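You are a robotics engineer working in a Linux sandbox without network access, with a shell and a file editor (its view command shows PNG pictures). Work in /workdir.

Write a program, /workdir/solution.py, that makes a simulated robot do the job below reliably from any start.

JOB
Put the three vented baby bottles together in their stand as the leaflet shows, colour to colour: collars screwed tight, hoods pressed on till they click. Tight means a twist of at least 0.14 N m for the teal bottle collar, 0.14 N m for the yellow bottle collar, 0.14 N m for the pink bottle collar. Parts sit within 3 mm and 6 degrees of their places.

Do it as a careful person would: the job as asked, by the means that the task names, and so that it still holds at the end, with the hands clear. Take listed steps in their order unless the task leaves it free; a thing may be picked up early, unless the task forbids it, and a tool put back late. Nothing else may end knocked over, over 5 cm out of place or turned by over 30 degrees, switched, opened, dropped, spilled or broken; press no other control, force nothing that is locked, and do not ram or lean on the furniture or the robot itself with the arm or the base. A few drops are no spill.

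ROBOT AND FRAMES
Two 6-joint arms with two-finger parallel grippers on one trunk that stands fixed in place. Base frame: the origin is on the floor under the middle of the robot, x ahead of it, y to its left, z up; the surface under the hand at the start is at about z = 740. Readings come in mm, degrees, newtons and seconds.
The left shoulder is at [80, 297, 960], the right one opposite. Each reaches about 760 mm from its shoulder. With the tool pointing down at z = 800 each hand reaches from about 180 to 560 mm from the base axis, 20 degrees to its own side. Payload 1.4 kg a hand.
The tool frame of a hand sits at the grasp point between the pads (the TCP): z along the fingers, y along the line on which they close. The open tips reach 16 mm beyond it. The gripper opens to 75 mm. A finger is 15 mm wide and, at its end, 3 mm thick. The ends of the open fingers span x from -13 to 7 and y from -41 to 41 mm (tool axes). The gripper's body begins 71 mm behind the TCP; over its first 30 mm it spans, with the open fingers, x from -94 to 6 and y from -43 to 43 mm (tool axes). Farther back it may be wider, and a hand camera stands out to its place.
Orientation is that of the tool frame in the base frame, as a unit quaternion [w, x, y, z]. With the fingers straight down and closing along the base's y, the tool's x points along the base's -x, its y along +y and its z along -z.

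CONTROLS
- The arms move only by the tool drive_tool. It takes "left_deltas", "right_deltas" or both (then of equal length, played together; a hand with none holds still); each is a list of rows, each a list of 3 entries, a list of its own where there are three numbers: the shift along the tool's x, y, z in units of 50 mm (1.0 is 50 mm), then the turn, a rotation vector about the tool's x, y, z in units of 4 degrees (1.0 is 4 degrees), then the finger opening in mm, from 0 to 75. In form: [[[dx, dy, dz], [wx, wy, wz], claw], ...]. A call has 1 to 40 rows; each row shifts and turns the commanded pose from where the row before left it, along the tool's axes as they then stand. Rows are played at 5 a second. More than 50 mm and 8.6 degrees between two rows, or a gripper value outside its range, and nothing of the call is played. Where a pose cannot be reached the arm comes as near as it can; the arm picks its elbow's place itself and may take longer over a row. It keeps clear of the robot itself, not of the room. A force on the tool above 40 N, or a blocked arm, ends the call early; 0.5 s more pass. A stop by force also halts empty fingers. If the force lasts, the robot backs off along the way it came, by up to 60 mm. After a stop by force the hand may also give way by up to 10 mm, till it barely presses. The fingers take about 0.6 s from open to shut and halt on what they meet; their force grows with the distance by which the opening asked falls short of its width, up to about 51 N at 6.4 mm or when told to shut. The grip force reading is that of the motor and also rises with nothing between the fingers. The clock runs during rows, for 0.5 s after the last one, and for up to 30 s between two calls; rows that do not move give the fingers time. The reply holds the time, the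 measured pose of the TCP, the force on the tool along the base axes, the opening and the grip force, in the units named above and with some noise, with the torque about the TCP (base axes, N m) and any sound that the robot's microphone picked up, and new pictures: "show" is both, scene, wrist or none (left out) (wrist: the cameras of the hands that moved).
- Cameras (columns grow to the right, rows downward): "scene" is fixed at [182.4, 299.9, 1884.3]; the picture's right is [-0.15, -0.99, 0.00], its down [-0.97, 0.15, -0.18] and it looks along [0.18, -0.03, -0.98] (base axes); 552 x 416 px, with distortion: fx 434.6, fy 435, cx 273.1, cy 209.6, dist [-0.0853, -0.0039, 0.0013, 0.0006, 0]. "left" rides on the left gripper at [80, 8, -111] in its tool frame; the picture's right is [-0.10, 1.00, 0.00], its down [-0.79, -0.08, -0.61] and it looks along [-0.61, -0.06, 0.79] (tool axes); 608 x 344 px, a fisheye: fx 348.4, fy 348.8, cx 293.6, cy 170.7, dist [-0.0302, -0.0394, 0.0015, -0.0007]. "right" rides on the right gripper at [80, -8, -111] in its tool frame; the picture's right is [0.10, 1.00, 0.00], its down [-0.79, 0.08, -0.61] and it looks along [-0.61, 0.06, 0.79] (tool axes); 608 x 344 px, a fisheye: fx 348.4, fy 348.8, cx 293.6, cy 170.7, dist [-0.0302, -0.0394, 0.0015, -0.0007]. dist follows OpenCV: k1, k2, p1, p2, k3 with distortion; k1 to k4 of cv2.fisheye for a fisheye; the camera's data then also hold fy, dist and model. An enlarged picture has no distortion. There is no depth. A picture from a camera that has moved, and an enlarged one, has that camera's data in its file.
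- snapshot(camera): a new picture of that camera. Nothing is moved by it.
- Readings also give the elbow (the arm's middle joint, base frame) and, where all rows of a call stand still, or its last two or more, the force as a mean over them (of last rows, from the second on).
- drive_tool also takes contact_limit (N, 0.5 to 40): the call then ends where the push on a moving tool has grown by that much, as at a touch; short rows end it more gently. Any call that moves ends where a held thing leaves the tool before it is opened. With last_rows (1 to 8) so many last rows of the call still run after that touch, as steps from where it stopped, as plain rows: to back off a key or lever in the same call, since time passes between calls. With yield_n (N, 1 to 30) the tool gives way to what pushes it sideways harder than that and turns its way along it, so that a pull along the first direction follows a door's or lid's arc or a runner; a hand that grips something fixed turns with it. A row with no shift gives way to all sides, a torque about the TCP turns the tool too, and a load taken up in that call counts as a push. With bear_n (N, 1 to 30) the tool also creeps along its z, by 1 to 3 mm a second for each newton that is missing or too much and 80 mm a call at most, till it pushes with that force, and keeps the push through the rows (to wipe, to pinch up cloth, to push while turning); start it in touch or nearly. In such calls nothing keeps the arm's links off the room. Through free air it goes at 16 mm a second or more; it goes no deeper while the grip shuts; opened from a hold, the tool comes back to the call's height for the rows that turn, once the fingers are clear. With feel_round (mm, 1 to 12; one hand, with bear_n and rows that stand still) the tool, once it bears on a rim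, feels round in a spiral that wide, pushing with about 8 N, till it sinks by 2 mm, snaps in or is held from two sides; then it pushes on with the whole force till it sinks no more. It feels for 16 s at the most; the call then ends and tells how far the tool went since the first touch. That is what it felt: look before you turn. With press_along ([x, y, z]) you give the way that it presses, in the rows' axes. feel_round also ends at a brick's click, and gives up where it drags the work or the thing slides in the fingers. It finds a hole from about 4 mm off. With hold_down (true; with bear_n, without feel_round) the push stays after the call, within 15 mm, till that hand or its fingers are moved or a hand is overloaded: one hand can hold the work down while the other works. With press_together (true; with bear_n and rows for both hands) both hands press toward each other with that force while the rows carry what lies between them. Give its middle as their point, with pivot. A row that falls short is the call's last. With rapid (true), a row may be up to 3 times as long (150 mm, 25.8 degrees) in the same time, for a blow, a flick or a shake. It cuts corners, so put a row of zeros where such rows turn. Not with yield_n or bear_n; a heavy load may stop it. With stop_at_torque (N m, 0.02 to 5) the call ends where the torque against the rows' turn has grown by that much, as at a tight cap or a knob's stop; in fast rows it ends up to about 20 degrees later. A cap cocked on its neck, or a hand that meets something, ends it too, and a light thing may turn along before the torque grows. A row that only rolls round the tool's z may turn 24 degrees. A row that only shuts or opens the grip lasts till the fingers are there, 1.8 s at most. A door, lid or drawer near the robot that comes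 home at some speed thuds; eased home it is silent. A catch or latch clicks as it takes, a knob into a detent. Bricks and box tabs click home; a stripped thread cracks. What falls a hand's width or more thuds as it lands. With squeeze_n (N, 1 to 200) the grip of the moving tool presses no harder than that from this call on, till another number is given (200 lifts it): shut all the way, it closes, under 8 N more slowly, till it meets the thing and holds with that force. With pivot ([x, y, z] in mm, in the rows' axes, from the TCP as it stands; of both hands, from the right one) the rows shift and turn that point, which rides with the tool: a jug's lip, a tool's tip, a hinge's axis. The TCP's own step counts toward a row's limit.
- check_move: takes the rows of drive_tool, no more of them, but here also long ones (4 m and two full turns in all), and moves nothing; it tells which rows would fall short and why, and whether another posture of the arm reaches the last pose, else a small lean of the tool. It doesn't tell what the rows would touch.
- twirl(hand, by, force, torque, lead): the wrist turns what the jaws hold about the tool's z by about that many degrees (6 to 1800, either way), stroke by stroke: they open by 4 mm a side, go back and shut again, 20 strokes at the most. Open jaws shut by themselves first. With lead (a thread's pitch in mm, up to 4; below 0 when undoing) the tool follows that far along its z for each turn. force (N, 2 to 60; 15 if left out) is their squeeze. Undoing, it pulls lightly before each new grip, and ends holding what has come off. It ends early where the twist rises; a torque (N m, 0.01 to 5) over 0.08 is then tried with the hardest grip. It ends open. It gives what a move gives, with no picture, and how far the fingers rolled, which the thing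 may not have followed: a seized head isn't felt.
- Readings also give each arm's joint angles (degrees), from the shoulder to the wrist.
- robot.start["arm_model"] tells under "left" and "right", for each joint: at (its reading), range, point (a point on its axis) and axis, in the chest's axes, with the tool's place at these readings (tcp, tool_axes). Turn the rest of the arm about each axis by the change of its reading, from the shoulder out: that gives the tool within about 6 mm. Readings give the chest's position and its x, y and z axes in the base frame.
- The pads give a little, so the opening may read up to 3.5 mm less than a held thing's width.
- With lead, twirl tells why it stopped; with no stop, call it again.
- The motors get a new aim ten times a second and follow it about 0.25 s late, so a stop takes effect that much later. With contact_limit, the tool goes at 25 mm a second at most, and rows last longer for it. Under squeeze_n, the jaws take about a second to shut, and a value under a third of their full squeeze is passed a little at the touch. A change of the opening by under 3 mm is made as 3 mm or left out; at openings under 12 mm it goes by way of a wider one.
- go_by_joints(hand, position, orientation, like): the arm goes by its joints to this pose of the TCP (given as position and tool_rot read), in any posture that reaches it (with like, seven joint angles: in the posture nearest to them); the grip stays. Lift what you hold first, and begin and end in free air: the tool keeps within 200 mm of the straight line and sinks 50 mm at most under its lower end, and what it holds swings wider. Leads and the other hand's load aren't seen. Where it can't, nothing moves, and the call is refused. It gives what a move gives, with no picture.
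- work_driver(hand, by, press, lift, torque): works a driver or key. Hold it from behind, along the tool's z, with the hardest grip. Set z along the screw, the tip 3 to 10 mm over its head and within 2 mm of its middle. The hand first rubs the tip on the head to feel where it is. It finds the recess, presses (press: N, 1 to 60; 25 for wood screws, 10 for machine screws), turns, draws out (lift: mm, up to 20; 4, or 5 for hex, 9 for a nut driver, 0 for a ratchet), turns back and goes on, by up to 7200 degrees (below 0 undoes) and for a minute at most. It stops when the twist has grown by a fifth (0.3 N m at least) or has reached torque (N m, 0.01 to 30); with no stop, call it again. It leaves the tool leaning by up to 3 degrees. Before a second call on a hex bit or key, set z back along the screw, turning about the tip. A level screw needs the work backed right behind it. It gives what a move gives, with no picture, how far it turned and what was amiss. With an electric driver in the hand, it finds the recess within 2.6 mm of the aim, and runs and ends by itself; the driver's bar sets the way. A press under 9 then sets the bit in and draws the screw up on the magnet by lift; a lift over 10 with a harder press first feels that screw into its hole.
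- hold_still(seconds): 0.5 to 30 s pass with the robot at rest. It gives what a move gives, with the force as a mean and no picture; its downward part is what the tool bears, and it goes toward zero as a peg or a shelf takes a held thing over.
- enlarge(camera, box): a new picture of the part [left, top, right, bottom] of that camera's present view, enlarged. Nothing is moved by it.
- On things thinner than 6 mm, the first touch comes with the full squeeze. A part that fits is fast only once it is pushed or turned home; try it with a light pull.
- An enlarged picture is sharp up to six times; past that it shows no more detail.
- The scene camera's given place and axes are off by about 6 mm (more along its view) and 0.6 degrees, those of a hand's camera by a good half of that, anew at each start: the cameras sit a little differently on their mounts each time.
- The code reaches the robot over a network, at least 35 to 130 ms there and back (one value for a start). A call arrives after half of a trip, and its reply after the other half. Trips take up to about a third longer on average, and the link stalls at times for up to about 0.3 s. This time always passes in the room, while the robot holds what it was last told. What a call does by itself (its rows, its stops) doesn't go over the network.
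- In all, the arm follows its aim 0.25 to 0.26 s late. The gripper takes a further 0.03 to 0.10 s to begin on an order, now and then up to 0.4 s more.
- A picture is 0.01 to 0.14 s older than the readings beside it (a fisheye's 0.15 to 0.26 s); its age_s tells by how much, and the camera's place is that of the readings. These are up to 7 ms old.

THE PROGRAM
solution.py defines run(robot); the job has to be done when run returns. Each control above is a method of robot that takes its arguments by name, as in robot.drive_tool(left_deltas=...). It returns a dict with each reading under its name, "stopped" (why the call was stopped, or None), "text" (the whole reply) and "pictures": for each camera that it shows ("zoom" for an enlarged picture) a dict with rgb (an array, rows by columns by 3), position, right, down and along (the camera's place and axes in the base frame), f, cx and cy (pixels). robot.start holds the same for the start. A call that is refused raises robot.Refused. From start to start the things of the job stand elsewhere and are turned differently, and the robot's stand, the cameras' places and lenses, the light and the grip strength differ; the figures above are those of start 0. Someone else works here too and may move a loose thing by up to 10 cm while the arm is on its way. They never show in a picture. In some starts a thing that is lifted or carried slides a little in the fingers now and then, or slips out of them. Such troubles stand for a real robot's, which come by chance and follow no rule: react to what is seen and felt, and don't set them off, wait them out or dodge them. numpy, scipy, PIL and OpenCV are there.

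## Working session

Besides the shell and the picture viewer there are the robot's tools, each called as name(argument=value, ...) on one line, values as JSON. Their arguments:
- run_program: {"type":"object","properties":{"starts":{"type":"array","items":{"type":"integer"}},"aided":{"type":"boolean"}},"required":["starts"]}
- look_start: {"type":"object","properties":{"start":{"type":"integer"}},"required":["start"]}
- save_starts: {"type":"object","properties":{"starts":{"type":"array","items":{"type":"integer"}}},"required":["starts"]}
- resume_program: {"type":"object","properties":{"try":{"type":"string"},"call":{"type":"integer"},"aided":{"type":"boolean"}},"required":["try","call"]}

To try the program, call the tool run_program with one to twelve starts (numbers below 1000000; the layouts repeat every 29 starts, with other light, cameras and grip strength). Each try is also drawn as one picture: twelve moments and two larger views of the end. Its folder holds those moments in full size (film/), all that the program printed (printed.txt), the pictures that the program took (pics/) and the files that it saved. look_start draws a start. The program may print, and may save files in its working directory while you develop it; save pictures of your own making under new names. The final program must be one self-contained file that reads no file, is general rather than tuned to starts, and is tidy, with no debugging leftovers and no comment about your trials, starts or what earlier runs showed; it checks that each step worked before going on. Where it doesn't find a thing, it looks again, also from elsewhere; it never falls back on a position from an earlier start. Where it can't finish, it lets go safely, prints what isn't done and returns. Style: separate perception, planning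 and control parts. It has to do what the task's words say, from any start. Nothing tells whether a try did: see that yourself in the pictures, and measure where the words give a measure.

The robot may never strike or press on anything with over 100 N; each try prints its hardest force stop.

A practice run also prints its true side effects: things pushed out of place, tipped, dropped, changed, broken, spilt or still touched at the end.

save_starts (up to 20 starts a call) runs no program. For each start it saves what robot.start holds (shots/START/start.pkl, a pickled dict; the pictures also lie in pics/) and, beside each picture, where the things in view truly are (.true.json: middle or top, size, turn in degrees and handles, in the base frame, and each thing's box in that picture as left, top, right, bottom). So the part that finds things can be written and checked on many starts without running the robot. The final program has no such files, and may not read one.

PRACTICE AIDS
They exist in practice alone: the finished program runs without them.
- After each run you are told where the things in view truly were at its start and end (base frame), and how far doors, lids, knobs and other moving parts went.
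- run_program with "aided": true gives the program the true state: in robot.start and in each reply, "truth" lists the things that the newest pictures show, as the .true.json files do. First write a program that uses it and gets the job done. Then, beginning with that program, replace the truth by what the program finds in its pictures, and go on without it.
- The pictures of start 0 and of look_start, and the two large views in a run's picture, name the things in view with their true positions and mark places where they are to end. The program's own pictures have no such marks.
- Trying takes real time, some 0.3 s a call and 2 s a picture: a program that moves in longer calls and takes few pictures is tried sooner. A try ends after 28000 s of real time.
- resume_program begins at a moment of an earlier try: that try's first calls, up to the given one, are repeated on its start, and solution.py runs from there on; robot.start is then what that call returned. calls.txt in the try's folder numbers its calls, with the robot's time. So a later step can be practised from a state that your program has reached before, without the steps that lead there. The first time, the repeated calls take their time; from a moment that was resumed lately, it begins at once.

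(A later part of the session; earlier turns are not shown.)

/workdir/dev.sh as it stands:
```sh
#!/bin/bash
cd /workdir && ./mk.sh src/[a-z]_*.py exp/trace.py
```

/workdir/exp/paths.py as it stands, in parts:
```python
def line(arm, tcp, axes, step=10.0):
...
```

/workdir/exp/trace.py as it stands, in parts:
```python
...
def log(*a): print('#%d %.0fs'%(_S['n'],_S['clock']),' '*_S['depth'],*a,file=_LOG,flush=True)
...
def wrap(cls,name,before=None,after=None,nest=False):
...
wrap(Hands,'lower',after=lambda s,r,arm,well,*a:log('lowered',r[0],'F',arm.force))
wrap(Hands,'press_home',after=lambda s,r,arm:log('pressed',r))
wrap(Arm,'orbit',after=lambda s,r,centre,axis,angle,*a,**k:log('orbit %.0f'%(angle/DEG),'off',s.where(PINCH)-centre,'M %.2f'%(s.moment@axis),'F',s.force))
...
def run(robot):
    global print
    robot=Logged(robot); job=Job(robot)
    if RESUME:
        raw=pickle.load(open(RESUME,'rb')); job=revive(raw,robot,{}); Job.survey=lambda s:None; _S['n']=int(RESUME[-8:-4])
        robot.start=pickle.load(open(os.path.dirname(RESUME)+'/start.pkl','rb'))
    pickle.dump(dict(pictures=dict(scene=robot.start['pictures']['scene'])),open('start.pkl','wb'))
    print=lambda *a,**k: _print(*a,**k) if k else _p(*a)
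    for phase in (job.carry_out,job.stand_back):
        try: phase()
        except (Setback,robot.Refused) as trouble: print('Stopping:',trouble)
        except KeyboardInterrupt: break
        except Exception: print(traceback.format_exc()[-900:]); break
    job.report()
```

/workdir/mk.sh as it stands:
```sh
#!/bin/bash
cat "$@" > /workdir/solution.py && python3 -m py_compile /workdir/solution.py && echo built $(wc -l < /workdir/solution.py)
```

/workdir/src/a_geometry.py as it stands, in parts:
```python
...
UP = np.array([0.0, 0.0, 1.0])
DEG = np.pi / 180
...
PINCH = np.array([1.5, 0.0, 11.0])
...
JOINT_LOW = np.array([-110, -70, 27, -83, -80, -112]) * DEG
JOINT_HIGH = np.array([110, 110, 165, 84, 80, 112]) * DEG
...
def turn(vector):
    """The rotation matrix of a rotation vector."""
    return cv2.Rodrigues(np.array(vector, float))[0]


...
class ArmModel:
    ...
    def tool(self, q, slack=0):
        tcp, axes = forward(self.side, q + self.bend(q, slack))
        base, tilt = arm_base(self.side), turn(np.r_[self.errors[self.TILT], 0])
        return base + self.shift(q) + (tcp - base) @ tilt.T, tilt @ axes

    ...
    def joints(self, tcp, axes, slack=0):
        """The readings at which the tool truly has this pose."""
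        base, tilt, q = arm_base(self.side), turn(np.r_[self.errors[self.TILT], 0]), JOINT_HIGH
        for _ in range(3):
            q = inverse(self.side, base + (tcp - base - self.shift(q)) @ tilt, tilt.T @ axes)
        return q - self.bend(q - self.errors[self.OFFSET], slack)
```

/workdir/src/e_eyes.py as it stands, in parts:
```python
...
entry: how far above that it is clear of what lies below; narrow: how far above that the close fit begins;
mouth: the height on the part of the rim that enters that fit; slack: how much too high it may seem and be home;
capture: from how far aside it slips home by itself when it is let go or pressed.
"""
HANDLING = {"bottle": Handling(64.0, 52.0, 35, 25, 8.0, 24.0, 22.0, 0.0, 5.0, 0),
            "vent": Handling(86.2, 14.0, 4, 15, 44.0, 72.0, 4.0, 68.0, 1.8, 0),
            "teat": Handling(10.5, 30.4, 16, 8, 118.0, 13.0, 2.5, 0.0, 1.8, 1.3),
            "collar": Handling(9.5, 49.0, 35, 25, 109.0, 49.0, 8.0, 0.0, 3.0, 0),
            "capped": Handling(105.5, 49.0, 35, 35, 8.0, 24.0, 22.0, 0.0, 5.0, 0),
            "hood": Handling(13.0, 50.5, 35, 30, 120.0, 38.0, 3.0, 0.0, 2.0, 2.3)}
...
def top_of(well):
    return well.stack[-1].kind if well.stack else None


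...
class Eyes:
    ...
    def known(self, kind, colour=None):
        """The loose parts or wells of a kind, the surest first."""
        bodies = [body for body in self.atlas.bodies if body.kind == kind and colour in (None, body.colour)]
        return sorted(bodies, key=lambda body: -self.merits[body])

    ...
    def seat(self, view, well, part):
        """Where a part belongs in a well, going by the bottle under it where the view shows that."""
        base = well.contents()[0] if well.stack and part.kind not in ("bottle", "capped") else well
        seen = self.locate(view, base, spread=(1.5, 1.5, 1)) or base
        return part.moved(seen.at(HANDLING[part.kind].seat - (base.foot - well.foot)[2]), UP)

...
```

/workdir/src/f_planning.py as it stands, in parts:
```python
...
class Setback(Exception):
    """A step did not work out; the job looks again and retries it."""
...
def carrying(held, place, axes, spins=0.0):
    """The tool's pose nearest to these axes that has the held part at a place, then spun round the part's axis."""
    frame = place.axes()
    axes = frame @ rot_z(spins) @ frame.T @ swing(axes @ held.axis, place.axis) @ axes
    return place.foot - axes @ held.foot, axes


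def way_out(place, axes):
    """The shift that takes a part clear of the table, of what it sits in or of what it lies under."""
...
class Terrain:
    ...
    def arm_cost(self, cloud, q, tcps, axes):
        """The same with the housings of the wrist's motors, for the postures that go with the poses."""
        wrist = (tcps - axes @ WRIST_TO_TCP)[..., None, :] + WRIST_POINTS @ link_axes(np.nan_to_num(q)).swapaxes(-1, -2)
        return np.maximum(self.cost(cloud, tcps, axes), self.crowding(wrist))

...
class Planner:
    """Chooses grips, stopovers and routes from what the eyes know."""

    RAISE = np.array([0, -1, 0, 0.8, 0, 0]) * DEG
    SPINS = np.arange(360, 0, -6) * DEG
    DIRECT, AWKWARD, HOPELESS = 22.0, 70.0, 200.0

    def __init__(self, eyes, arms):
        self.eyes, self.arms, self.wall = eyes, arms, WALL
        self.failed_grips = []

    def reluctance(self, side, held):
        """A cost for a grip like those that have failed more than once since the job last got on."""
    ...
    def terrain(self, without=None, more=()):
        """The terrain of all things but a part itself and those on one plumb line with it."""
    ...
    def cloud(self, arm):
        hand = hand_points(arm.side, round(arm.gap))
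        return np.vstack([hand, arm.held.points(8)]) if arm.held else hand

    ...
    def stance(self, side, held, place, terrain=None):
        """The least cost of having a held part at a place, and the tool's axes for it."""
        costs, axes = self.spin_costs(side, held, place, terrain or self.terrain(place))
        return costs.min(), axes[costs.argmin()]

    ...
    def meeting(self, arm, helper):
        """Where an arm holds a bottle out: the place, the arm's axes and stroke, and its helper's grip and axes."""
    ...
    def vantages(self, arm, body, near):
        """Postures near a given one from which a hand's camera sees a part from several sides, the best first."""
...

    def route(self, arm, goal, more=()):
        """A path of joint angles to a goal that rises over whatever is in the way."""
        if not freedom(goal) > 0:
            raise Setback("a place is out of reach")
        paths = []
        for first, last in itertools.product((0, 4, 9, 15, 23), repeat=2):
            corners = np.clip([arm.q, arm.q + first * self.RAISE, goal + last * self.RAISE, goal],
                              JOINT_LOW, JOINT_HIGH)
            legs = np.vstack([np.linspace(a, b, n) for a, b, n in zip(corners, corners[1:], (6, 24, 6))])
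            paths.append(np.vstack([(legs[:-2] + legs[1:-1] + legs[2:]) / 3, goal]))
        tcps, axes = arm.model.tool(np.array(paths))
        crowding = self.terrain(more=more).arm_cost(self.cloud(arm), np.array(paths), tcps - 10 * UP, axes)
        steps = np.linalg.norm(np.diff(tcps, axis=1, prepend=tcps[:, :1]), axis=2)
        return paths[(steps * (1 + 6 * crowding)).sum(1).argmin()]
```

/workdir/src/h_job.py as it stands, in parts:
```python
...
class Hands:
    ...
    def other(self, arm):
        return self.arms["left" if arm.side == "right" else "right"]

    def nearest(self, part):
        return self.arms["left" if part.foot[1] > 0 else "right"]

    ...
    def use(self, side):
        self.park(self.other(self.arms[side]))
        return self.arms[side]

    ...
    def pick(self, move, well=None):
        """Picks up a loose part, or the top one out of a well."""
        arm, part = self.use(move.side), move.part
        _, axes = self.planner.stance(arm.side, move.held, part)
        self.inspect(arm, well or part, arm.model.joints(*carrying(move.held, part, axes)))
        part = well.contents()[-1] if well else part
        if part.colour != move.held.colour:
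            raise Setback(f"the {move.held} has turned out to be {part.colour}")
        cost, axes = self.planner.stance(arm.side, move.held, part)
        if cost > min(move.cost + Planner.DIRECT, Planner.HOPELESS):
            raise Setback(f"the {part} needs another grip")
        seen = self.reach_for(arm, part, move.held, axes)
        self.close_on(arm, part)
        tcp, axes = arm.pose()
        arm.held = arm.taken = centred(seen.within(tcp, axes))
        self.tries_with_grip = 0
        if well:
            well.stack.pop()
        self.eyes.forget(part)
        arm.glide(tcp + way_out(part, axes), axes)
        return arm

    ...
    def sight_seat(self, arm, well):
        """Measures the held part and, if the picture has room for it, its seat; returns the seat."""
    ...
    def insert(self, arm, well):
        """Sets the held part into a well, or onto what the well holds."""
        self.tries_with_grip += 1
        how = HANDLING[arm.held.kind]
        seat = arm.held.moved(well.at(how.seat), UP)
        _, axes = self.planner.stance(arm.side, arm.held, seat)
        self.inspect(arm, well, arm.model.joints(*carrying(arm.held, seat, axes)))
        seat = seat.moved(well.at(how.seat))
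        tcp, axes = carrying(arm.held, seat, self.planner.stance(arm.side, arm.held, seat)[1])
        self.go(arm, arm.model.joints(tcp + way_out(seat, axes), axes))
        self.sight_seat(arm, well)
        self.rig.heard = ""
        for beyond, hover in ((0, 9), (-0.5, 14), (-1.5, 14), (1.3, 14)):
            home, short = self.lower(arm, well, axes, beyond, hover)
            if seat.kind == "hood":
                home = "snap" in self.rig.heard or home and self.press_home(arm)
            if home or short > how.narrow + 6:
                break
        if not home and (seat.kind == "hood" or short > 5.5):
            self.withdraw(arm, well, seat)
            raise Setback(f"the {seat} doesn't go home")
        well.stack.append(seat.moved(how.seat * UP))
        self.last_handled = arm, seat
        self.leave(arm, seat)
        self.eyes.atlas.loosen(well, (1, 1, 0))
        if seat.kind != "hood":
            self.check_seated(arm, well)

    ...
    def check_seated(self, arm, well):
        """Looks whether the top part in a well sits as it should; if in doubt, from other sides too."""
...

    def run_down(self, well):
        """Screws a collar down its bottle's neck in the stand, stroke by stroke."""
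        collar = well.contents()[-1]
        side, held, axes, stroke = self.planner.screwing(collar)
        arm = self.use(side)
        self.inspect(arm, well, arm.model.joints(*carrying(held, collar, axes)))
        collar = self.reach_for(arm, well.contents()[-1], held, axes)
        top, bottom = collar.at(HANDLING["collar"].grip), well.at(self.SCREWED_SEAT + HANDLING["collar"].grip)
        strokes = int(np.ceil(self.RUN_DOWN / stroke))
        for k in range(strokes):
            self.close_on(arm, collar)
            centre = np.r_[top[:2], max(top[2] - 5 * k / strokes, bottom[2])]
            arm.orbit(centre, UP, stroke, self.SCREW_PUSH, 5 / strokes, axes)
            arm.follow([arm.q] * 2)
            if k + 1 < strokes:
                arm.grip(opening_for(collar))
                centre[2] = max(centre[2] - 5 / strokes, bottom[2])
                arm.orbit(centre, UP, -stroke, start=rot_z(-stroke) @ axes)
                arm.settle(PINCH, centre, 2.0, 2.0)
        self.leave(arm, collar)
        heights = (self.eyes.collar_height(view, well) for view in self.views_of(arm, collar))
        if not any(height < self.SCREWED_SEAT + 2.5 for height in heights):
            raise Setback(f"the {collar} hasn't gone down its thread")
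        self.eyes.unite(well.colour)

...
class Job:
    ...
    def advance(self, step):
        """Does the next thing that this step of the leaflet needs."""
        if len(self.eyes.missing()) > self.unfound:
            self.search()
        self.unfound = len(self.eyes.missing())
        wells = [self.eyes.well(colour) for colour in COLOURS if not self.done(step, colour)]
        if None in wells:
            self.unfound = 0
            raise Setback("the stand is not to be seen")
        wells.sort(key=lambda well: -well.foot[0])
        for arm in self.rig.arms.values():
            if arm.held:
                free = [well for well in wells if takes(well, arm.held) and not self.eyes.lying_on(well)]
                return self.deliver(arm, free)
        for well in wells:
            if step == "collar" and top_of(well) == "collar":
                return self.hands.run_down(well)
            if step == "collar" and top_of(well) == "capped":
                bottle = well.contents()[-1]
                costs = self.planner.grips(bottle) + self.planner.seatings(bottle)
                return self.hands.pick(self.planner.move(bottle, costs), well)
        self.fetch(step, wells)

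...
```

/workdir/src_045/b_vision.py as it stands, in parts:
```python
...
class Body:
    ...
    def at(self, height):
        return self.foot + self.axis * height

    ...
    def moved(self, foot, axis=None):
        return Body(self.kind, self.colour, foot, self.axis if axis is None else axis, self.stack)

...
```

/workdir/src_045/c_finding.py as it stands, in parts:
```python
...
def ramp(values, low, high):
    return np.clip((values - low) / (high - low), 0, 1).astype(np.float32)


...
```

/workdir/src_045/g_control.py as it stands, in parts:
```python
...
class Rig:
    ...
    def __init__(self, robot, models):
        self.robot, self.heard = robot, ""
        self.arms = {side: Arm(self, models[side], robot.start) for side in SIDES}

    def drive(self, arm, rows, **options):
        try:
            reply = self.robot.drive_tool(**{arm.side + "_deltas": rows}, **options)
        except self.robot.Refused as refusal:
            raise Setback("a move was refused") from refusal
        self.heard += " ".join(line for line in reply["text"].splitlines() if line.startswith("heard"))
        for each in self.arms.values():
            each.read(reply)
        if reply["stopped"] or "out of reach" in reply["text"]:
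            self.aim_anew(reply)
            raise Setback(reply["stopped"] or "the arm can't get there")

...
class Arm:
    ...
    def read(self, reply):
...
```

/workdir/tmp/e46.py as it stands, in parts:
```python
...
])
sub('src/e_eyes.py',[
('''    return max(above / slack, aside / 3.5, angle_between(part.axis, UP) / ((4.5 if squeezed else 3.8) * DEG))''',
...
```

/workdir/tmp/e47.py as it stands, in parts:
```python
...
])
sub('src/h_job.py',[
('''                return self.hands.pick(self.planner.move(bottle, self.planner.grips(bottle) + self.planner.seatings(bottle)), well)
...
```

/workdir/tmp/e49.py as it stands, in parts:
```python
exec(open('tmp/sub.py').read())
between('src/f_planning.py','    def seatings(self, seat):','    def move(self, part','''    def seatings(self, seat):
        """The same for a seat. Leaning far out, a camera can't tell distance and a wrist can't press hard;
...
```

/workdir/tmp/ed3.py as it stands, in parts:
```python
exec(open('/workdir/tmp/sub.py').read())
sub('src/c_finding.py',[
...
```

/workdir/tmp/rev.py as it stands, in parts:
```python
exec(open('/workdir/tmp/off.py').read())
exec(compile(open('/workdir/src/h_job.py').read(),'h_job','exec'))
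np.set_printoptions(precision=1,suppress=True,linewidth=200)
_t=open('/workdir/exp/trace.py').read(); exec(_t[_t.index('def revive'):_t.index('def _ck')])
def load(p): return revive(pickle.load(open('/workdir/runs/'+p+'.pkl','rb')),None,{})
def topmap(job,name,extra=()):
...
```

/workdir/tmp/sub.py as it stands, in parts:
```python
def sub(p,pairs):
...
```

```bash
cd /workdir && cp -r src src_047 && cat > tmp/e48.py <<'E'
exec(open('/workdir/tmp/sub.py').read())
sub('src/f_planning.py',[
('''    RAISE = np.array([0, -1, 0, 0.8, 0, 0]) * DEG
''','''    RAISE, UNFOLD = np.array([(0, -1, 0, 0.8, 0, 0), (0, 0, -1, 0.8, 0, 0)]) * DEG
    LIFTS = np.array([(0, 0), (4, 0), (9, 0), (15, 0), (23, 0), (5, 8), (10, 18), (14, 32)]) @ [RAISE, UNFOLD]
'''),
('''        for first, last in itertools.product((0, 4, 9, 15, 23), repeat=2):
            corners = np.clip([arm.q, arm.q + first * self.RAISE, goal + last * self.RAISE, goal],
                              JOINT_LOW, JOINT_HIGH)
''','''        for first, last in itertools.product(self.LIFTS, repeat=2):
            corners = np.clip([arm.q, arm.q + first, goal + last, goal], JOINT_LOW, JOINT_HIGH)
'''),
('''        steps = np.linalg.norm(np.diff(tcps, axis=1, prepend=tcps[:, :1]), axis=2)
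''','''        steps = sum(np.linalg.norm(np.diff(track, axis=1, prepend=track[:, :1]), axis=2)
                    for track in (tcps, 60 * axes[..., 2]))
'''),
])
E
python3 tmp/e48.py && cat > tmp/z2.py <<'E'
exec(open('/workdir/tmp/rev.py').read())
import glob,time
def worst(P,arm,path):
    tcps,axes=arm.model.tool(path); return P.terrain().arm_cost(P.cloud(arm),path,tcps-10*UP,axes).max(), tcps[:,2].max(), np.linalg.norm(np.diff(tcps,axis=0),axis=1).sum()
NEW=Planner.LIFTS
for f in sorted(glob.glob('/workdir/runs/047_*/ck*.pkl')):
    job=load(f[14:-4]); P=job.planner
    for arm in job.rig.arms.values():
        if arm.held and arm.held.kind=='capped' and arm.held.colour not in job.tight:
            place, axes, stroke, held, hax = P.meeting(arm, job.hands.other(arm))
            q0=arm.model.joints(*carrying(arm.held,place,axes)); qs=arm.q
            tcp,ax=arm.model.tool(q0); c=tcp+ax@PINCH; ax2=turn(-22*DEG*place.axis)@ax
            q1=arm.model.joints(c-ax2@PINCH,ax2)
            well=job.eyes.well(arm.held.colour); seat=arm.held.moved(well.at(8),UP); a=P.stance(arm.side,arm.held,seat)[1]
            tcp,a=carrying(arm.held,seat,a); q2=P.vantages(arm,well,arm.model.joints(tcp,a))[0]; q3=arm.model.joints(tcp+way_out(seat,a),a)
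            out=[]
            for s,g in ((qs,q0),(q1,q2),(q2,q3)):
                arm.q=s
                for L in (NEW[:5],NEW):
                    Planner.LIFTS=L; t=time.time(); p=P.route(arm,g); dt=time.time()-t; out.append('%5.1f z%4.0f l%4.0f'%worst(P,arm,p))
                out.append('|')
            print(f[14:-4],arm.side[0],*out,'%.2fs'%dt)
E
python3 tmp/z2.py
```

```text
047_start269/ck0352 l   2.2 z1041 l 350   0.2 z1043 l 308 |  16.0 z1038 l 408   0.0 z1079 l 453 |   6.0 z 930 l 146   6.0 z 930 l 146 | 0.27s
047_start269/ck0457 r   2.2 z 986 l 192   2.2 z 986 l 192 |   0.0 z 946 l  91   0.0 z 946 l  91 |   6.0 z 934 l 157   6.0 z 934 l 157 | 0.24s
047_start395/ck0440 l   0.8 z 982 l 318   0.8 z 982 l 318 |   0.0 z 950 l 233   0.0 z 950 l 233 |  16.0 z1060 l 400  16.0 z1060 l 400 | 0.25s
047_start395/ck0578 l   0.2 z1007 l 345   0.2 z1007 l 345 |   0.0 z 951 l 280   0.0 z 951 l 280 |  16.0 z 937 l 174  16.0 z 937 l 174 | 0.25s
047_start395/ck0769 l   2.2 z 991 l 275   2.2 z 991 l 275 |   0.0 z 989 l 205   0.0 z 989 l 205 |  16.0 z 940 l 180  16.0 z 982 l 225 | 0.25s
047_start435/ck0323 l   6.0 z1029 l 507   0.0 z1126 l 588 |   0.0 z1033 l 523   0.0 z1033 l 523 |   6.0 z 934 l 127   6.0 z 934 l 127 | 0.26s
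047_start435/ck0423 l   0.2 z1031 l 438   0.2 z1031 l 438 |   0.0 z 916 l 131   0.0 z 916 l 131 |  16.0 z1009 l 316  16.0 z1009 l 316 | 0.23s
047_start435/ck0528 l   0.8 z 957 l 217   0.2 z 969 l 228 |   0.0 z 933 l 143   0.0 z 933 l 143 |  16.0 z 933 l 133  16.0 z 993 l 198 | 0.23s
047_start441/ck0356 r   2.2 z 946 l 248   0.2 z 976 l 290 |   0.8 z1033 l 365   0.2 z1057 l 418 |  16.0 z 942 l 172  16.0 z 984 l 216 | 0.25s
047_start441/ck0460 r   2.2 z1041 l 280   0.0 z1046 l 299 |   0.2 z1039 l 302   0.0 z1009 l 284 |  16.0 z 958 l 156  16.0 z1068 l 311 | 0.23s
047_start441/ck0566 l   2.2 z1038 l 312   0.2 z1004 l 235 | 300.0 z1052 l 359   0.0 z1070 l 405 |  16.0 z 934 l 130  16.0 z1060 l 292 | 0.24s
047_start474/ck0399 l   6.0 z 930 l 134   6.0 z 930 l 134 |   0.0 z 914 l  68   0.0 z 914 l  68 |  16.0 z 967 l 223  16.0 z 980 l 219 | 0.27s
047_start474/ck0504 l   0.8 z 962 l 187   0.8 z 962 l 187 |   0.0 z 914 l  87   0.0 z 914 l  87 |  16.0 z 960 l 214  16.0 z 976 l 212 | 0.26s
047_start474/ck0605 l   0.0 z1043 l 377   0.0 z1043 l 377 |   0.0 z 969 l 344   0.0 z 969 l 344 |  16.0 z 961 l 193  16.0 z 976 l 195 | 0.24s
047_start506/ck0339 l   0.0 z1026 l 332   0.0 z1026 l 332 |   0.0 z1010 l 381   0.0 z1010 l 381 |   6.0 z 936 l 167   6.0 z 936 l 167 | 0.25s
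047_start506/ck0449 l   0.2 z1032 l 294   0.2 z1032 l 294 |   0.0 z 949 l 124   0.0 z 949 l 124 |   6.0 z 932 l 130   6.0 z 932 l 130 | 0.26s
047_start506/ck0551 l   2.2 z 948 l  75   0.2 z 973 l 113 |   0.0 z 962 l  94   0.0 z 962 l  94 |  16.0 z 983 l 204  16.0 z 995 l 202 | 0.25s
047_start538/ck0399 r   6.0 z1011 l 295   6.0 z1011 l 295 |   0.0 z 960 l 188   0.0 z 960 l 188 |  16.0 z1019 l 344  16.0 z1170 l 507 | 0.27s
047_start538/ck0521 r   6.0 z 973 l 232   6.0 z 973 l 232 |   0.2 z 922 l  96   0.2 z 922 l  96 |  16.0 z 974 l 216  16.0 z 985 l 217 | 0.25s
047_start538/ck0620 r   0.2 z 994 l 258   0.2 z 994 l 258 |   0.0 z 942 l 290   0.0 z 942 l 290 |  16.0 z 963 l 194  16.0 z 979 l 198 | 0.23s
047_start568/ck0327 l   6.0 z 963 l 298   0.8 z 959 l 272 | 300.0 z 990 l 454   0.0 z1103 l 581 |  16.0 z 924 l 140  16.0 z 970 l 186 | 0.26s
047_start568/ck0427 l   0.8 z 955 l 268   0.8 z 957 l 248 |   0.0 z 931 l 162   0.0 z 931 l 162 |  16.0 z 945 l 150  16.0 z 983 l 190 | 0.26s
047_start568/ck0553 l   2.2 z 928 l 281   0.2 z 970 l 323 |  50.0 z1020 l 486   0.0 z1121 l 609 |  16.0 z 961 l 192  16.0 z 977 l 195 | 0.25s
```

```bash
cd /workdir && cat > tmp/e49.py <<'E'
exec(open('/workdir/tmp/sub.py').read())
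sub('src/f_planning.py',[
('''(10, 18), (14, 32)]) @ [RAISE, UNFOLD]
''','''(10, 18), (14, 32)])
'''),
('''    def route(self, arm, goal, more=()):
''','''    def above(self, q):
        """Postures above a given one, reached by the shoulder and, where it is well bent, by the elbow too."""
        lifts = self.LIFTS @ [self.RAISE, self.UNFOLD * ramp(q[2], 55 * DEG, 105 * DEG)]
        return np.clip(q + lifts, JOINT_LOW, JOINT_HIGH)

    def route(self, arm, goal, more=()):
'''),
('''        for first, last in itertools.product(self.LIFTS, repeat=2):
            corners = np.clip([arm.q, arm.q + first, goal + last, goal], JOINT_LOW, JOINT_HIGH)
''','''        for first, last in itertools.product(self.above(arm.q), self.above(goal)):
            corners = np.clip([arm.q, first, last, goal], JOINT_LOW, JOINT_HIGH)
'''),
('''        lifts = self.LIFTS @ [self.RAISE, self.UNFOLD * ramp(q[2], 55 * DEG, 105 * DEG)]
        return np.clip(q + lifts, JOINT_LOW, JOINT_HIGH)
''','''        return q + self.LIFTS @ [self.RAISE, self.UNFOLD * ramp(q[2], 55 * DEG, 105 * DEG)]
'''),
])
sub('src/e_eyes.py',[
('''25, 109.0, 49.0, 8.0, 0.0, 3.0, 0)''','''25, 109.0, 49.0, 8.0, 0.0, 6.2, 0)'''),
('''slack: how much too high it may seem and be home;
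capture: from''','''slack: how much too high it may seem and be
home (a collar may hang on the teat's bulb till it is run down); capture: from'''),
])
sub('src/g_control.py',[
('''        self.robot, self.heard = robot, ""
''','''        self.robot, self.heard, self.thudded = robot, "", False
'''),
('''        self.heard += " ".join(line for line in reply["text"].splitlines() if line.startswith("heard"))
''','''        sounds = " ".join(line for line in reply["text"].splitlines() if line.startswith("heard"))
        self.heard, self.thudded = self.heard + sounds, self.thudded or "thud" in sounds
'''),
])
sub('src/h_job.py',[
('''        self.sight_seat(arm, well)
        self.rig.heard = ""
        for beyond, hover in ((0, 9), (-0.5, 14), (-1.5, 14), (1.3, 14)):
''','''        self.sight_seat(arm, well)
        if self.rig.thudded:
            raise Setback("something has fallen")
        self.rig.heard = ""
        for beyond, hover in ((0, 9), (-0.5, 14), (-1.5, 14)):
'''),
('''(seat.kind == "hood" or short > 5.5):''','''(seat.kind == "hood" or short > max(5.5, how.slack + 2)):'''),
('''            well.stack.pop()
            if sightings:
''','''            well.stack.pop()
            self.last_handled = arm, part
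            if sightings:
'''),
('''    def run_down(self, well):
''','''    def check_stand(self):
        """After a fall: makes sure of the parts that only rest on the bottles."""
        for well in self.eyes.known("well"):
            if top_of(well) in ("vent", "teat", "collar"):
                self.check_seated(self.use(self.nearest(well).side), well)
        self.rig.thudded = False

    def run_down(self, well):
'''),
('''        top, bottom = collar.at(HANDLING["collar"].grip), well.at(self.SCREWED_SEAT + HANDLING["collar"].grip)
''','''        top, bottom = collar.at(HANDLING["collar"].grip), well.at(self.SCREWED_SEAT + HANDLING["collar"].grip)
        top[2] = min(top[2], bottom[2] + 6)
'''),
('''        """Does the next thing that this step of the leaflet needs."""
''','''        """Does the next thing that this step of the leaflet needs."""
        if self.rig.thudded:
            self.hands.check_stand()
'''),
])
E
python3 tmp/e49.py && sed -n 9,26p src/e_eyes.py && grep -n "def ramp" -A3 src/*.py
```

```text
Handling = collections.namedtuple("Handling", "grip width least squeeze seat entry narrow mouth slack capture")
Handling.__doc__ = """How a part is held and where it goes.

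grip, width: the height at which it is pinched and its width there; least: the narrowest gap that still holds it;
squeeze: the force on it (N); seat: the height of its foot in the stand;
entry: how far above that it is clear of what lies below; narrow: how far above that the close fit begins;
mouth: the height on the part of the rim that enters that fit; slack: how much too high it may seem and be
home (a collar may hang on the teat's bulb till it is run down); capture: from how far aside it slips home by itself when it is let go or pressed.
"""
HANDLING = {"bottle": Handling(64.0, 52.0, 35, 25, 8.0, 24.0, 22.0, 0.0, 5.0, 0),
            "vent": Handling(86.2, 14.0, 4, 15, 44.0, 72.0, 4.0, 68.0, 1.8, 0),
            "teat": Handling(10.5, 30.4, 16, 8, 118.0, 13.0, 2.5, 0.0, 1.8, 1.3),
            "collar": Handling(9.5, 49.0, 35, 25, 109.0, 49.0, 8.0, 0.0, 6.2, 0),
            "capped": Handling(105.5, 49.0, 35, 35, 8.0, 24.0, 22.0, 0.0, 5.0, 0),
            "hood": Handling(13.0, 50.5, 35, 30, 120.0, 38.0, 3.0, 0.0, 2.0, 2.3)}
RESTS_ON = {"bottle": None, "vent": "bottle", "teat": "vent", "collar": "teat", "capped": None, "hood": "capped"}

src/c_finding.py:18:def ramp(values, low, high):
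src/c_finding.py-19-    return np.clip((values - low) / (high - low), 0, 1).astype(np.float32)
src/c_finding.py-20-
src/c_finding.py-21-
```

```bash
cd /workdir && cat > tmp/e50.py <<'E'
exec(open('/workdir/tmp/sub.py').read())
sub('src/e_eyes.py',[
('''slack: how much too high it may seem and be
home (a collar may hang on the teat's bulb till it is run down); capture: from''','''
slack: how much too high it may seem and be home (a collar may hang on the teat's bulb till it is run down);
capture: from'''),
('''that enters that fit; \n''','''that enters that fit;\n'''),
])
sub('exp/trace.py',[
('''Job.survey=lambda s:None;''','''Job.survey=lambda s:None; vars(job.rig).setdefault('thudded',False);'''),
('''wrap(Hands,'press_home',''','''def _route(s,path,arm,goal,more=()):
    tcps,axes=arm.model.tool(path); c=s.terrain(more=more).arm_cost(s.cloud(arm),path,tcps-10*UP,axes)
    if c.max()>max(c[0],c[-1],6): log('ROUTE crowded',c[0],c.max(),c[-1],'at',c.argmax())
wrap(Planner,'route',after=_route)
wrap(Hands,'check_stand',lambda s:log('CHECK_STAND'),nest=True)
wrap(Hands,'press_home','''),
])
E
python3 tmp/e50.py && sed -n 11,20p src/e_eyes.py && ls runs/047_start269/ck04* && python3 tmp/z2.py | tail -4 && echo "RESUME='/workdir/runs/047_start269/ck0488.pkl'; STOP_AT='hood'" > exp/options.py && ./dev.sh && python3 -c "import ast;ast.parse(open('solution.py').read())" && awk 'length>120' src/*.py
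```

```text
Handling.__doc__ = """How a part is held and where it goes.

grip, width: the height at which it is pinched and its width there; least: the narrowest gap that still holds it;
squeeze: the force on it (N); seat: the height of its foot in the stand;
entry: how far above that it is clear of what lies below; narrow: how far above that the close fit begins;
mouth: the height on the part of the rim that enters that fit;
slack: how much too high it may seem and be home (a collar may hang on the teat's bulb till it is run down);
capture: from how far aside it slips home by itself when it is let go or pressed.
"""
HANDLING = {"bottle": Handling(64.0, 52.0, 35, 25, 8.0, 24.0, 22.0, 0.0, 5.0, 0),
runs/047_start269/ck0412.pkl
runs/047_start269/ck0446.pkl
runs/047_start269/ck0457.pkl
runs/047_start269/ck0488.pkl
047_start538/ck0620 r   0.2 z 994 l 258   0.2 z 994 l 258 |   0.0 z 942 l 290   0.0 z 942 l 290 |  16.0 z 963 l 194  16.0 z 977 l 196 | 0.24s
047_start568/ck0327 l   6.0 z 963 l 298   0.8 z 959 l 272 | 300.0 z 990 l 454   0.0 z1103 l 581 |  16.0 z 924 l 140  16.0 z 970 l 186 | 0.25s
047_start568/ck0427 l   0.8 z 955 l 268   0.8 z 957 l 248 |   0.0 z 931 l 162   0.0 z 931 l 162 |  16.0 z 945 l 150  16.0 z 983 l 190 | 0.24s
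047_start568/ck0553 l   2.2 z 928 l 281   0.8 z 954 l 305 |  50.0 z1020 l 486   0.0 z1120 l 608 |  16.0 z 961 l 192  16.0 z 977 l 195 | 0.27s
built 2522
```

resume_program(try="047_start269", call=488, aided=true)

```text
start 269: the program ran to its end; ended at 1295 s after 104 calls; force stops 0; side effects: none; picture: runs/048_start269/film.png
truly, at the start (base frame, mm): bottle stand middle [380.0, 82.0, 756.0], turned -135.0 degrees; teal vented bottle middle [309.0, 255.0, 794.0], turned 156.0 degrees; vent tube middle [497.0, 463.0, 783.0], turned -175.0 degrees; latex teat middle [602.0, -24.0, 760.0], turned 178.0 degrees; yellow vented bottle middle [616.0, 281.0, 794.0], turned 0.0 degrees; vent tube middle [457.0, 548.0, 783.0], turned 83.0 degrees; latex teat middle [452.0, -114.0, 760.0], turned -105.0 degrees; pink vented bottle middle [406.0, 318.0, 794.0], turned 163.0 degrees; vent tube middle [636.0, 481.0, 783.0], turned -3.0 degrees; latex teat middle [385.0, -146.0, 760.0], turned -1.0 degrees; teal bottle collar middle [524.0, 262.0, 750.0], turned 58.0 degrees; teal teat hood middle [586.0, 63.0, 762.0], turned -77.0 degrees; yellow bottle collar middle [302.0, -218.0, 750.0], turned 111.0 degrees; yellow teat hood middle [428.0, -323.0, 762.0], turned 50.0 degrees; pink bottle collar middle [611.0, -98.0, 750.0], turned -63.0 degrees; pink teat hood middle [509.0, -227.0, 762.0], turned 150.0 degrees
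truly, at the end (base frame, mm): bottle stand middle [380.0, 82.0, 756.0], turned -134.0 degrees; teal vented bottle middle [437.0, 139.0, 802.0], turned 103.0 degrees; latex teat middle [324.0, 25.0, 878.0], turned 137.0 degrees; yellow vented bottle middle [379.0, 82.0, 802.0], turned -59.0 degrees; latex teat middle [379.0, 81.0, 878.0], turned -145.0 degrees; pink vented bottle middle [325.0, 25.0, 802.0], turned 8.0 degrees; latex teat middle [437.0, 139.0, 878.0], turned -48.0 degrees; teal bottle collar middle [437.0, 139.0, 855.0], turned -172.0 degrees; teal teat hood middle [586.0, 63.0, 762.0], turned -77.0 degrees; yellow bottle collar middle [379.0, 82.0, 855.0], turned -123.0 degrees; yellow teat hood middle [428.0, -323.0, 762.0], turned 50.0 degrees; pink bottle collar middle [325.0, 25.0, 855.0], turned 85.0 degrees; pink teat hood middle [509.0, -227.0, 762.0], turned 150.0 degrees
Not done: teal hood, yellow hood, pink hood.
```

```bash
cd /workdir; cut -c1-200 runs/048_start269/log.txt
```

```text
#488 0s  == advance collar cpu 1
#488 0s  PICK Move(1 right pink collar@[ 607.9 -108.2  740.2] lean34 )
#495 1067s   settle x1 step mm [-1.6 -1.2 -0.4]
#496 1067s   reloc collar q0.87 n159 ray/side/up [-0.5  1.6 -0.4] elbow 63 
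#498 1070s   gap 48.6 crept [ 0.3 -0.2  0. ]
#499 1072s  INSERT right pink well@[322.4  17.  739.9]
#503 1080s   sight collar lean 34 est [-0.7 -0.2 62.7] tilt [-0.3  0.2] ERR [-0.1 -0.9 -0.2] truetilt 1 q96
#505 1084s   sight collar lean 34 est [-1.2  1.2 14.5] tilt [0.4 0.2] ERR [ 0.1 -0.4 -0.4] truetilt 0 q90
#506 1087s   settle x1 step mm [ 0.2  8.3 -0. ]
#507 1087s   sight collar lean 34 est [ 1.7 -0.7 15.9] tilt [-0.3  0.2] ERR [-0.4  0.2 -0.1] truetilt 0 q97
#508 1090s   settle x1 step mm [-0.2  8.1  0.1]
#510 1092s   sight collar lean 33 est [-0.5  0.   0.1] tilt [ 0.5 -0.1] ERR [-1.   0.8  0.1] truetilt 0 q94
#510 1092s   lowered True F [-0.5 -1.6  1.8]
#513 1096s   onseat pink collar q0.88 n103 d [-0.6 -0.6  0.3] ax [0.5 0. ] 
#513 1096s   truth: teat [324  24 878] t0 z858.0 | bottle [324  24 802] t0 z748.0 | tube [324  24 827] t0 z784.0 | collar [324  24 859] t0 z849.0
#513 1096s  == advance collar cpu 5
#513 1096s  RUN_DOWN pink well@[322.4  17.  739.9]
#521 1117s   settle x1 step mm [-0.1 -1.3  1. ]
#522 1117s   reloc collar q0.88 n144 ray/side/up [-0.8 -0.3 -0.6] elbow 92 
#524 1120s   gap 48.5 crept [ 0.1 -0.   0.1]
#525 1127s   orbit 150 off [ 0.1 -0.6 -3.5] M 0.03 F [-1.4  0.8 10.5]
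#528 1136s   orbit -150 off [-0.6  1.   0.3] M -0.01 F [-2.2  1.9 -0.3]
#530 1139s   gap 49.0 crept [ 0.4 -0.3  0.1]
#531 1146s   orbit 150 off [ 0.7  0.8 -2.3] M 0.05 F [-1.4 -0.1  9.3]
#534 1156s   orbit -150 off [-0.8  1.3  1.3] M -0.05 F [-1.4  1.7  0. ]
#536 1159s   gap 49.0 crept [-0.3 -0.5  0.1]
#537 1165s   orbit 150 off [ 1.4  1.6 -1. ] M -0.03 F [-1.3  2.  10.1]
#540 1175s   orbit -150 off [0.5 1.3 1.4] M 0.03 F [-1.7  4.   0.9]
#542 1178s   gap 48.6 crept [ 0.3 -0.4  0. ]
#543 1184s   orbit 150 off [ 0.8  0.5 -0.7] M 0.10 F [-2.8  1.1 10.6]
#547 1190s   collar height 104.5
#547 1190s  == advance collar cpu 7
#547 1190s  PICK Move(0 right pink capped@[322.   16.8 747.9] lean15 ) pink well@[322.   16.8 739.9]
#555 1211s   reloc capped q0.83 n256 ray/side/up [ 0.5  0.7 -0.3] elbow 90 
#557 1214s   gap 48.5 crept [-0.5  0.  -0.2]
#558 1216s  == advance collar cpu 9
#558 1216s  TIGHTEN right
#560 1223s   held q [73 73 69 60 64] d [0.4 0.4 0. ] ang 0.7 
#567 1242s   orbit 5 off [-0.7  0.7 -0. ] M 0.18 F [ 1.5 -2.3  0.5]
#568 1244s   orbit 5 off [-0.6  0.5 -0.4] M 0.28 F [ 2.2 -1.  -0.4]
#569 1245s   orbit 5 off [-0.7  0.5 -0.4] M 0.24 F [ 1.9 -1.3 -1. ]
#570 1247s   orbit 5 off [-0.7  0.6 -0.3] M 0.14 F [ 3.4 -1.9 -1.3]
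#571 1249s   orbit 5 off [-2.7  0.4 -1. ] M 0.71 F [ 1.8 -2.7 -2.6]
#575 1263s  INSERT right pink well@[322.2  16.9 739.9]
#577 1268s   held q [73 72 74 73 24] d [0.2 0.  0.4] ang 0.3 
#579 1272s   held q [70 70 68 70 42] d [-0. -0. -0.] ang 0.1 
#579 1272s   sight capped lean 16 est [ 3.9  1.7 38.1] tilt [-0.3 -0.1] q70
#581 1274s   sight capped lean 16 est [-1.3  0.7 28.5] tilt [ 0.1 -0.2] q76
#585 1284s   settle x4 step mm [-0.7  7.1 -0.8]
#586 1284s   held q [73 73 73 73 49] d [0.  0.  0.1] ang 0.1 
#586 1284s   sight capped lean 16 est [ 2.2  0.1 28.5] tilt [-0.4 -0.2] q74
#589 1290s   held q [73 73 70 74 46] d [ 0.   0.  -0.1] ang 0.1 
#589 1290s   sight capped lean 16 est [-0.1 -0.2 -0. ] tilt [ 0.3 -0.1] q74
#589 1290s   lowered True F [1.4 1.7 6.2]
#592 1295s   onseat pink capped q0.78 n164 d [0.5 0.1 0.3] ax [0.2 0.3] 
#592 1295s   truth: teat [324  25 878] t0 z858.0 | bottle [325  25 802] t0 z748.0 | tube [324  25 827] t0 z784.0 | collar [325  25 855] t0 z844.0
#592 1295s  == advance hood cpu 14
#592 1295s  >>> Not done: teal hood, yellow hood, pink hood.
```

```bash
cd /workdir && cat > exp/options.py <<'E'
RESUME='/workdir/runs/047_start269/ck0488.pkl'; STOP_AT='hood'
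_l=Hands.lower; Hands.lower=lambda s,arm,well,axes,b,h:_l(s,arm,well,axes,b+0.7,h)
def _stop(*a): raise KeyboardInterrupt
Hands.tighten=_stop
E
./dev.sh
```

```text
built 2522
```

resume_program(try="047_start269", call=488, aided=true)

```text
start 269: the program ran to its end; ended at 1225 s after 73 calls; force stops 0; side effects: fb collar3 is still touched; picture: runs/049_start269/film.png
truly, at the start (base frame, mm): bottle stand middle [380.0, 82.0, 756.0], turned -135.0 degrees; teal vented bottle middle [309.0, 255.0, 794.0], turned 156.0 degrees; vent tube middle [497.0, 463.0, 783.0], turned -175.0 degrees; latex teat middle [602.0, -24.0, 760.0], turned 178.0 degrees; yellow vented bottle middle [616.0, 281.0, 794.0], turned 0.0 degrees; vent tube middle [457.0, 548.0, 783.0], turned 83.0 degrees; latex teat middle [452.0, -114.0, 760.0], turned -105.0 degrees; pink vented bottle middle [406.0, 318.0, 794.0], turned 163.0 degrees; vent tube middle [636.0, 481.0, 783.0], turned -3.0 degrees; latex teat middle [385.0, -146.0, 760.0], turned -1.0 degrees; teal bottle collar middle [524.0, 262.0, 750.0], turned 58.0 degrees; teal teat hood middle [586.0, 63.0, 762.0], turned -77.0 degrees; yellow bottle collar middle [302.0, -218.0, 750.0], turned 111.0 degrees; yellow teat hood middle [428.0, -323.0, 762.0], turned 50.0 degrees; pink bottle collar middle [611.0, -98.0, 750.0], turned -63.0 degrees; pink teat hood middle [509.0, -227.0, 762.0], turned 150.0 degrees
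truly, at the end (base frame, mm): bottle stand middle [380.0, 81.0, 756.0], turned -134.0 degrees; teal vented bottle middle [437.0, 139.0, 802.0], turned 103.0 degrees; latex teat middle [325.0, 24.0, 914.0], turned 136.0 degrees; yellow vented bottle middle [379.0, 82.0, 802.0], turned -58.0 degrees; latex teat middle [379.0, 81.0, 878.0], turned -145.0 degrees; pink vented bottle middle [324.0, 23.0, 838.0], turned -10.0 degrees; vent tube middle [325.0, 23.0, 863.0], turned -146.0 degrees; latex teat middle [437.0, 139.0, 878.0], turned -48.0 degrees; teal bottle collar middle [437.0, 139.0, 855.0], turned -172.0 degrees; teal teat hood middle [586.0, 63.0, 762.0], turned -77.0 degrees; yellow bottle collar middle [379.0, 82.0, 855.0], turned -123.0 degrees; yellow teat hood middle [428.0, -323.0, 762.0], turned 50.0 degrees; pink bottle collar middle [325.0, 24.0, 890.0], turned 88.0 degrees; pink teat hood middle [509.0, -227.0, 762.0], turned 150.0 degrees
Not done: pink collar, teal hood, yellow hood, pink hood.
```

```bash
cd /workdir; cut -c1-200 runs/049_start269/log.txt
```

```text
#488 0s  == advance collar cpu 0
#488 0s  PICK Move(1 right pink collar@[ 607.9 -108.2  740.2] lean34 )
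#495 1067s   settle x1 step mm [-0.2 -0.1 -0.8]
#496 1067s   reloc collar q0.86 n159 ray/side/up [-0.1  1.7 -0.3] elbow 63 
#498 1070s   gap 48.5 crept [ 0.  -0.2 -0.1]
#499 1073s  INSERT right pink well@[322.4  17.  739.9]
#503 1081s   locate pink bottle q0.75 n24 d [5.5 5.4 0.2] FAILED
#503 1081s   sight collar lean 34 est [-0.7 -0.2 62.1] tilt [-0.2  0.1] ERR [-0.1 -1.   0.1] truetilt 0 q99
#505 1084s   sight collar lean 34 est [ 0.6  0.9 17.4] tilt [-0.1  0.1] ERR [-1.  -0.3 -0.6] truetilt 0 q96
#507 1089s   settle x2 step mm [ 0.3 11.2 -0. ]
#508 1089s   sight collar lean 34 est [ 3.1 -0.7 18.6] tilt [-0.8  0.1] ERR [-0.5  0.5 -0.3] truetilt 1 q99
#510 1092s   sight collar lean 33 est [-0.3 -0.   0. ] tilt [0.9 0. ] ERR [-1.  -0.6  0.1] truetilt 1 q96
#510 1092s   lowered True F [-0.2 -0.2  1.9]
#513 1097s   onseat pink collar q0.90 n97 d [-0.5 -0.4  0.1] ax [0.4 0.2] 
#513 1097s   truth: teat [324  23 878] t0 z858.0 | bottle [324  23 802] t0 z748.0 | tube [324  23 827] t0 z784.0 | collar [324  23 859] t0 z849.0
#513 1097s  == advance collar cpu 5
#513 1097s  RUN_DOWN pink well@[322.4  16.9 739.9]
#521 1118s   settle x1 step mm [ 0.7 -1.   0.2]
#522 1118s   reloc collar q0.90 n142 ray/side/up [-0.8 -0.3 -0.6] elbow 92 
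#524 1121s   gap 48.6 crept [0.3 0.3 0. ]
#525 1128s   orbit 150 off [ 0.7  0.3 -2.9] M 0.03 F [-2.   1.   8.7]
#528 1137s   orbit -150 off [-0.6  0.2  0.8] M 0.00 F [-1.4  2.9 -0.5]
#530 1140s   gap 49.1 crept [ 0.2 -0.1  0.1]
#531 1147s   orbit 150 off [ 1.2  1.7 -2. ] M 0.03 F [-1.6  1.2  9.5]
#534 1156s   orbit -150 off [-1.   0.5  1.6] M -0.05 F [-1.2  1.5 -0.6]
#536 1159s   gap 48.8 crept [0.4 0.2 0.1]
#537 1166s   orbit 150 off [ 2.4  1.8 -0.7] M 0.01 F [-2.5  2.3  9.6]
#540 1176s   orbit -150 off [1.  0.5 2.1] M -0.03 F [-2.1  1.5  0.1]
#541 1178s   settle x1 step mm [-1.2 -1.1 -0.2]
#543 1181s   gap 48.6 crept [ 0.  -0.1 -0. ]
#544 1188s   orbit 150 off [ 1.6  2.  -2.5] M 0.06 F [-1.5  0.9  8.8]
#548 1194s   collar height 104.5
#548 1194s  == advance collar cpu 7
#548 1194s  PICK Move(0 right pink capped@[322.4  16.2 747.9] lean15 ) pink well@[322.4  16.2 739.9]
#557 1220s   settle x2 step mm [-0.4 -0.8  0.3]
#558 1220s   reloc capped q0.83 n254 ray/side/up [ 0.5  0.3 -0.1] elbow 89 
#560 1223s   gap 48.5 crept [-0.4  0.4  0. ]
#561 1225s  == advance collar cpu 10
#561 1225s  >>> Not done: pink collar, teal hood, yellow hood, pink hood.
```

```bash
cd /workdir && cat > exp/options.py <<'E'
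RESUME='/workdir/runs/047_start269/ck0488.pkl'; STOP_AT='hood'
_l=Hands.lower; Hands.lower=lambda s,arm,well,axes,b,h:_l(s,arm,well,axes,b-1.7,h)
_i=Hands.insert
def _ins(s,arm,well):
    if not _S.get('once'): _S['once']=s.rig.thudded=True
    _i(s,arm,well)
Hands.insert=_ins
_rd=Hands.run_down
def _stop(*a):
    _rd(*a); raise KeyboardInterrupt
Hands.run_down=_stop
E
./dev.sh
```

```text
built 2522
```

resume_program(try="047_start269", call=488, aided=true)

```text
start 269: the program ran to its end; ended at 1311 s after 142 calls; force stops 0; side effects: none; picture: runs/050_start269/film.png
truly, at the start (base frame, mm): bottle stand middle [380.0, 82.0, 756.0], turned -135.0 degrees; teal vented bottle middle [309.0, 255.0, 794.0], turned 156.0 degrees; vent tube middle [497.0, 463.0, 783.0], turned -175.0 degrees; latex teat middle [602.0, -24.0, 760.0], turned 178.0 degrees; yellow vented bottle middle [616.0, 281.0, 794.0], turned 0.0 degrees; vent tube middle [457.0, 548.0, 783.0], turned 83.0 degrees; latex teat middle [452.0, -114.0, 760.0], turned -105.0 degrees; pink vented bottle middle [406.0, 318.0, 794.0], turned 163.0 degrees; vent tube middle [636.0, 481.0, 783.0], turned -3.0 degrees; latex teat middle [385.0, -146.0, 760.0], turned -1.0 degrees; teal bottle collar middle [524.0, 262.0, 750.0], turned 58.0 degrees; teal teat hood middle [586.0, 63.0, 762.0], turned -77.0 degrees; yellow bottle collar middle [302.0, -218.0, 750.0], turned 111.0 degrees; yellow teat hood middle [428.0, -323.0, 762.0], turned 50.0 degrees; pink bottle collar middle [611.0, -98.0, 750.0], turned -63.0 degrees; pink teat hood middle [509.0, -227.0, 762.0], turned 150.0 degrees
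truly, at the end (base frame, mm): bottle stand middle [380.0, 82.0, 756.0], turned -134.0 degrees; teal vented bottle middle [437.0, 139.0, 802.0], turned 103.0 degrees; vent tube middle [379.0, 81.0, 827.0], turned 99.0 degrees; latex teat middle [326.0, 25.0, 878.0], turned -145.0 degrees; yellow vented bottle middle [379.0, 82.0, 802.0], turned -59.0 degrees; latex teat middle [379.0, 81.0, 878.0], turned -145.0 degrees; pink vented bottle middle [325.0, 24.0, 802.0], turned 68.0 degrees; vent tube middle [326.0, 25.0, 827.0], turned -65.0 degrees; latex teat middle [437.0, 139.0, 878.0], turned -48.0 degrees; teal bottle collar middle [437.0, 139.0, 855.0], turned -172.0 degrees; teal teat hood middle [586.0, 63.0, 762.0], turned -77.0 degrees; yellow bottle collar middle [379.0, 82.0, 855.0], turned -123.0 degrees; yellow teat hood middle [428.0, -323.0, 762.0], turned 50.0 degrees; pink bottle collar middle [495.0, -8.0, 750.0], turned -42.0 degrees; pink teat hood middle [509.0, -227.0, 762.0], turned 150.0 degrees
Trying again: something has fallen.
Trying again: the arm can't get there.
Trying again: the arm can't get there.
Trying again: the arm can't get there.
Trying again: the arm can't get there.
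Trying again: the arm can't get there.
Trying again: the arm can't get there.
Trying again: the arm can't get there.
Trying again: the arm can't get there.
Trying again: the arm can't get there.
Trying again: the arm can't get there.
Trying again: the arm can't get there.
Trying again: the arm can't get there.
Trying again: the arm can't get there.
Trying again: the arm can't get there.
Trying again: the arm can't get there.
Trying again: the arm can't get there.
Trying again: the arm can't get there.
Trying again: the arm can't get there.
Trying again: the arm can't get there.
Trying again: the arm can't get there.
Trying again: the arm can't get there.
Trying again: the arm can't get there.
Trying again: the arm can't get there.
Trying again: the arm can't get there.
Trying again: the arm can't get there.
Trying again: the arm can't get there.
Trying again: the arm can't get there.
Stopping: the collars take too many tries
Not done: pink collar, teal hood, yellow hood, pink hood.
```

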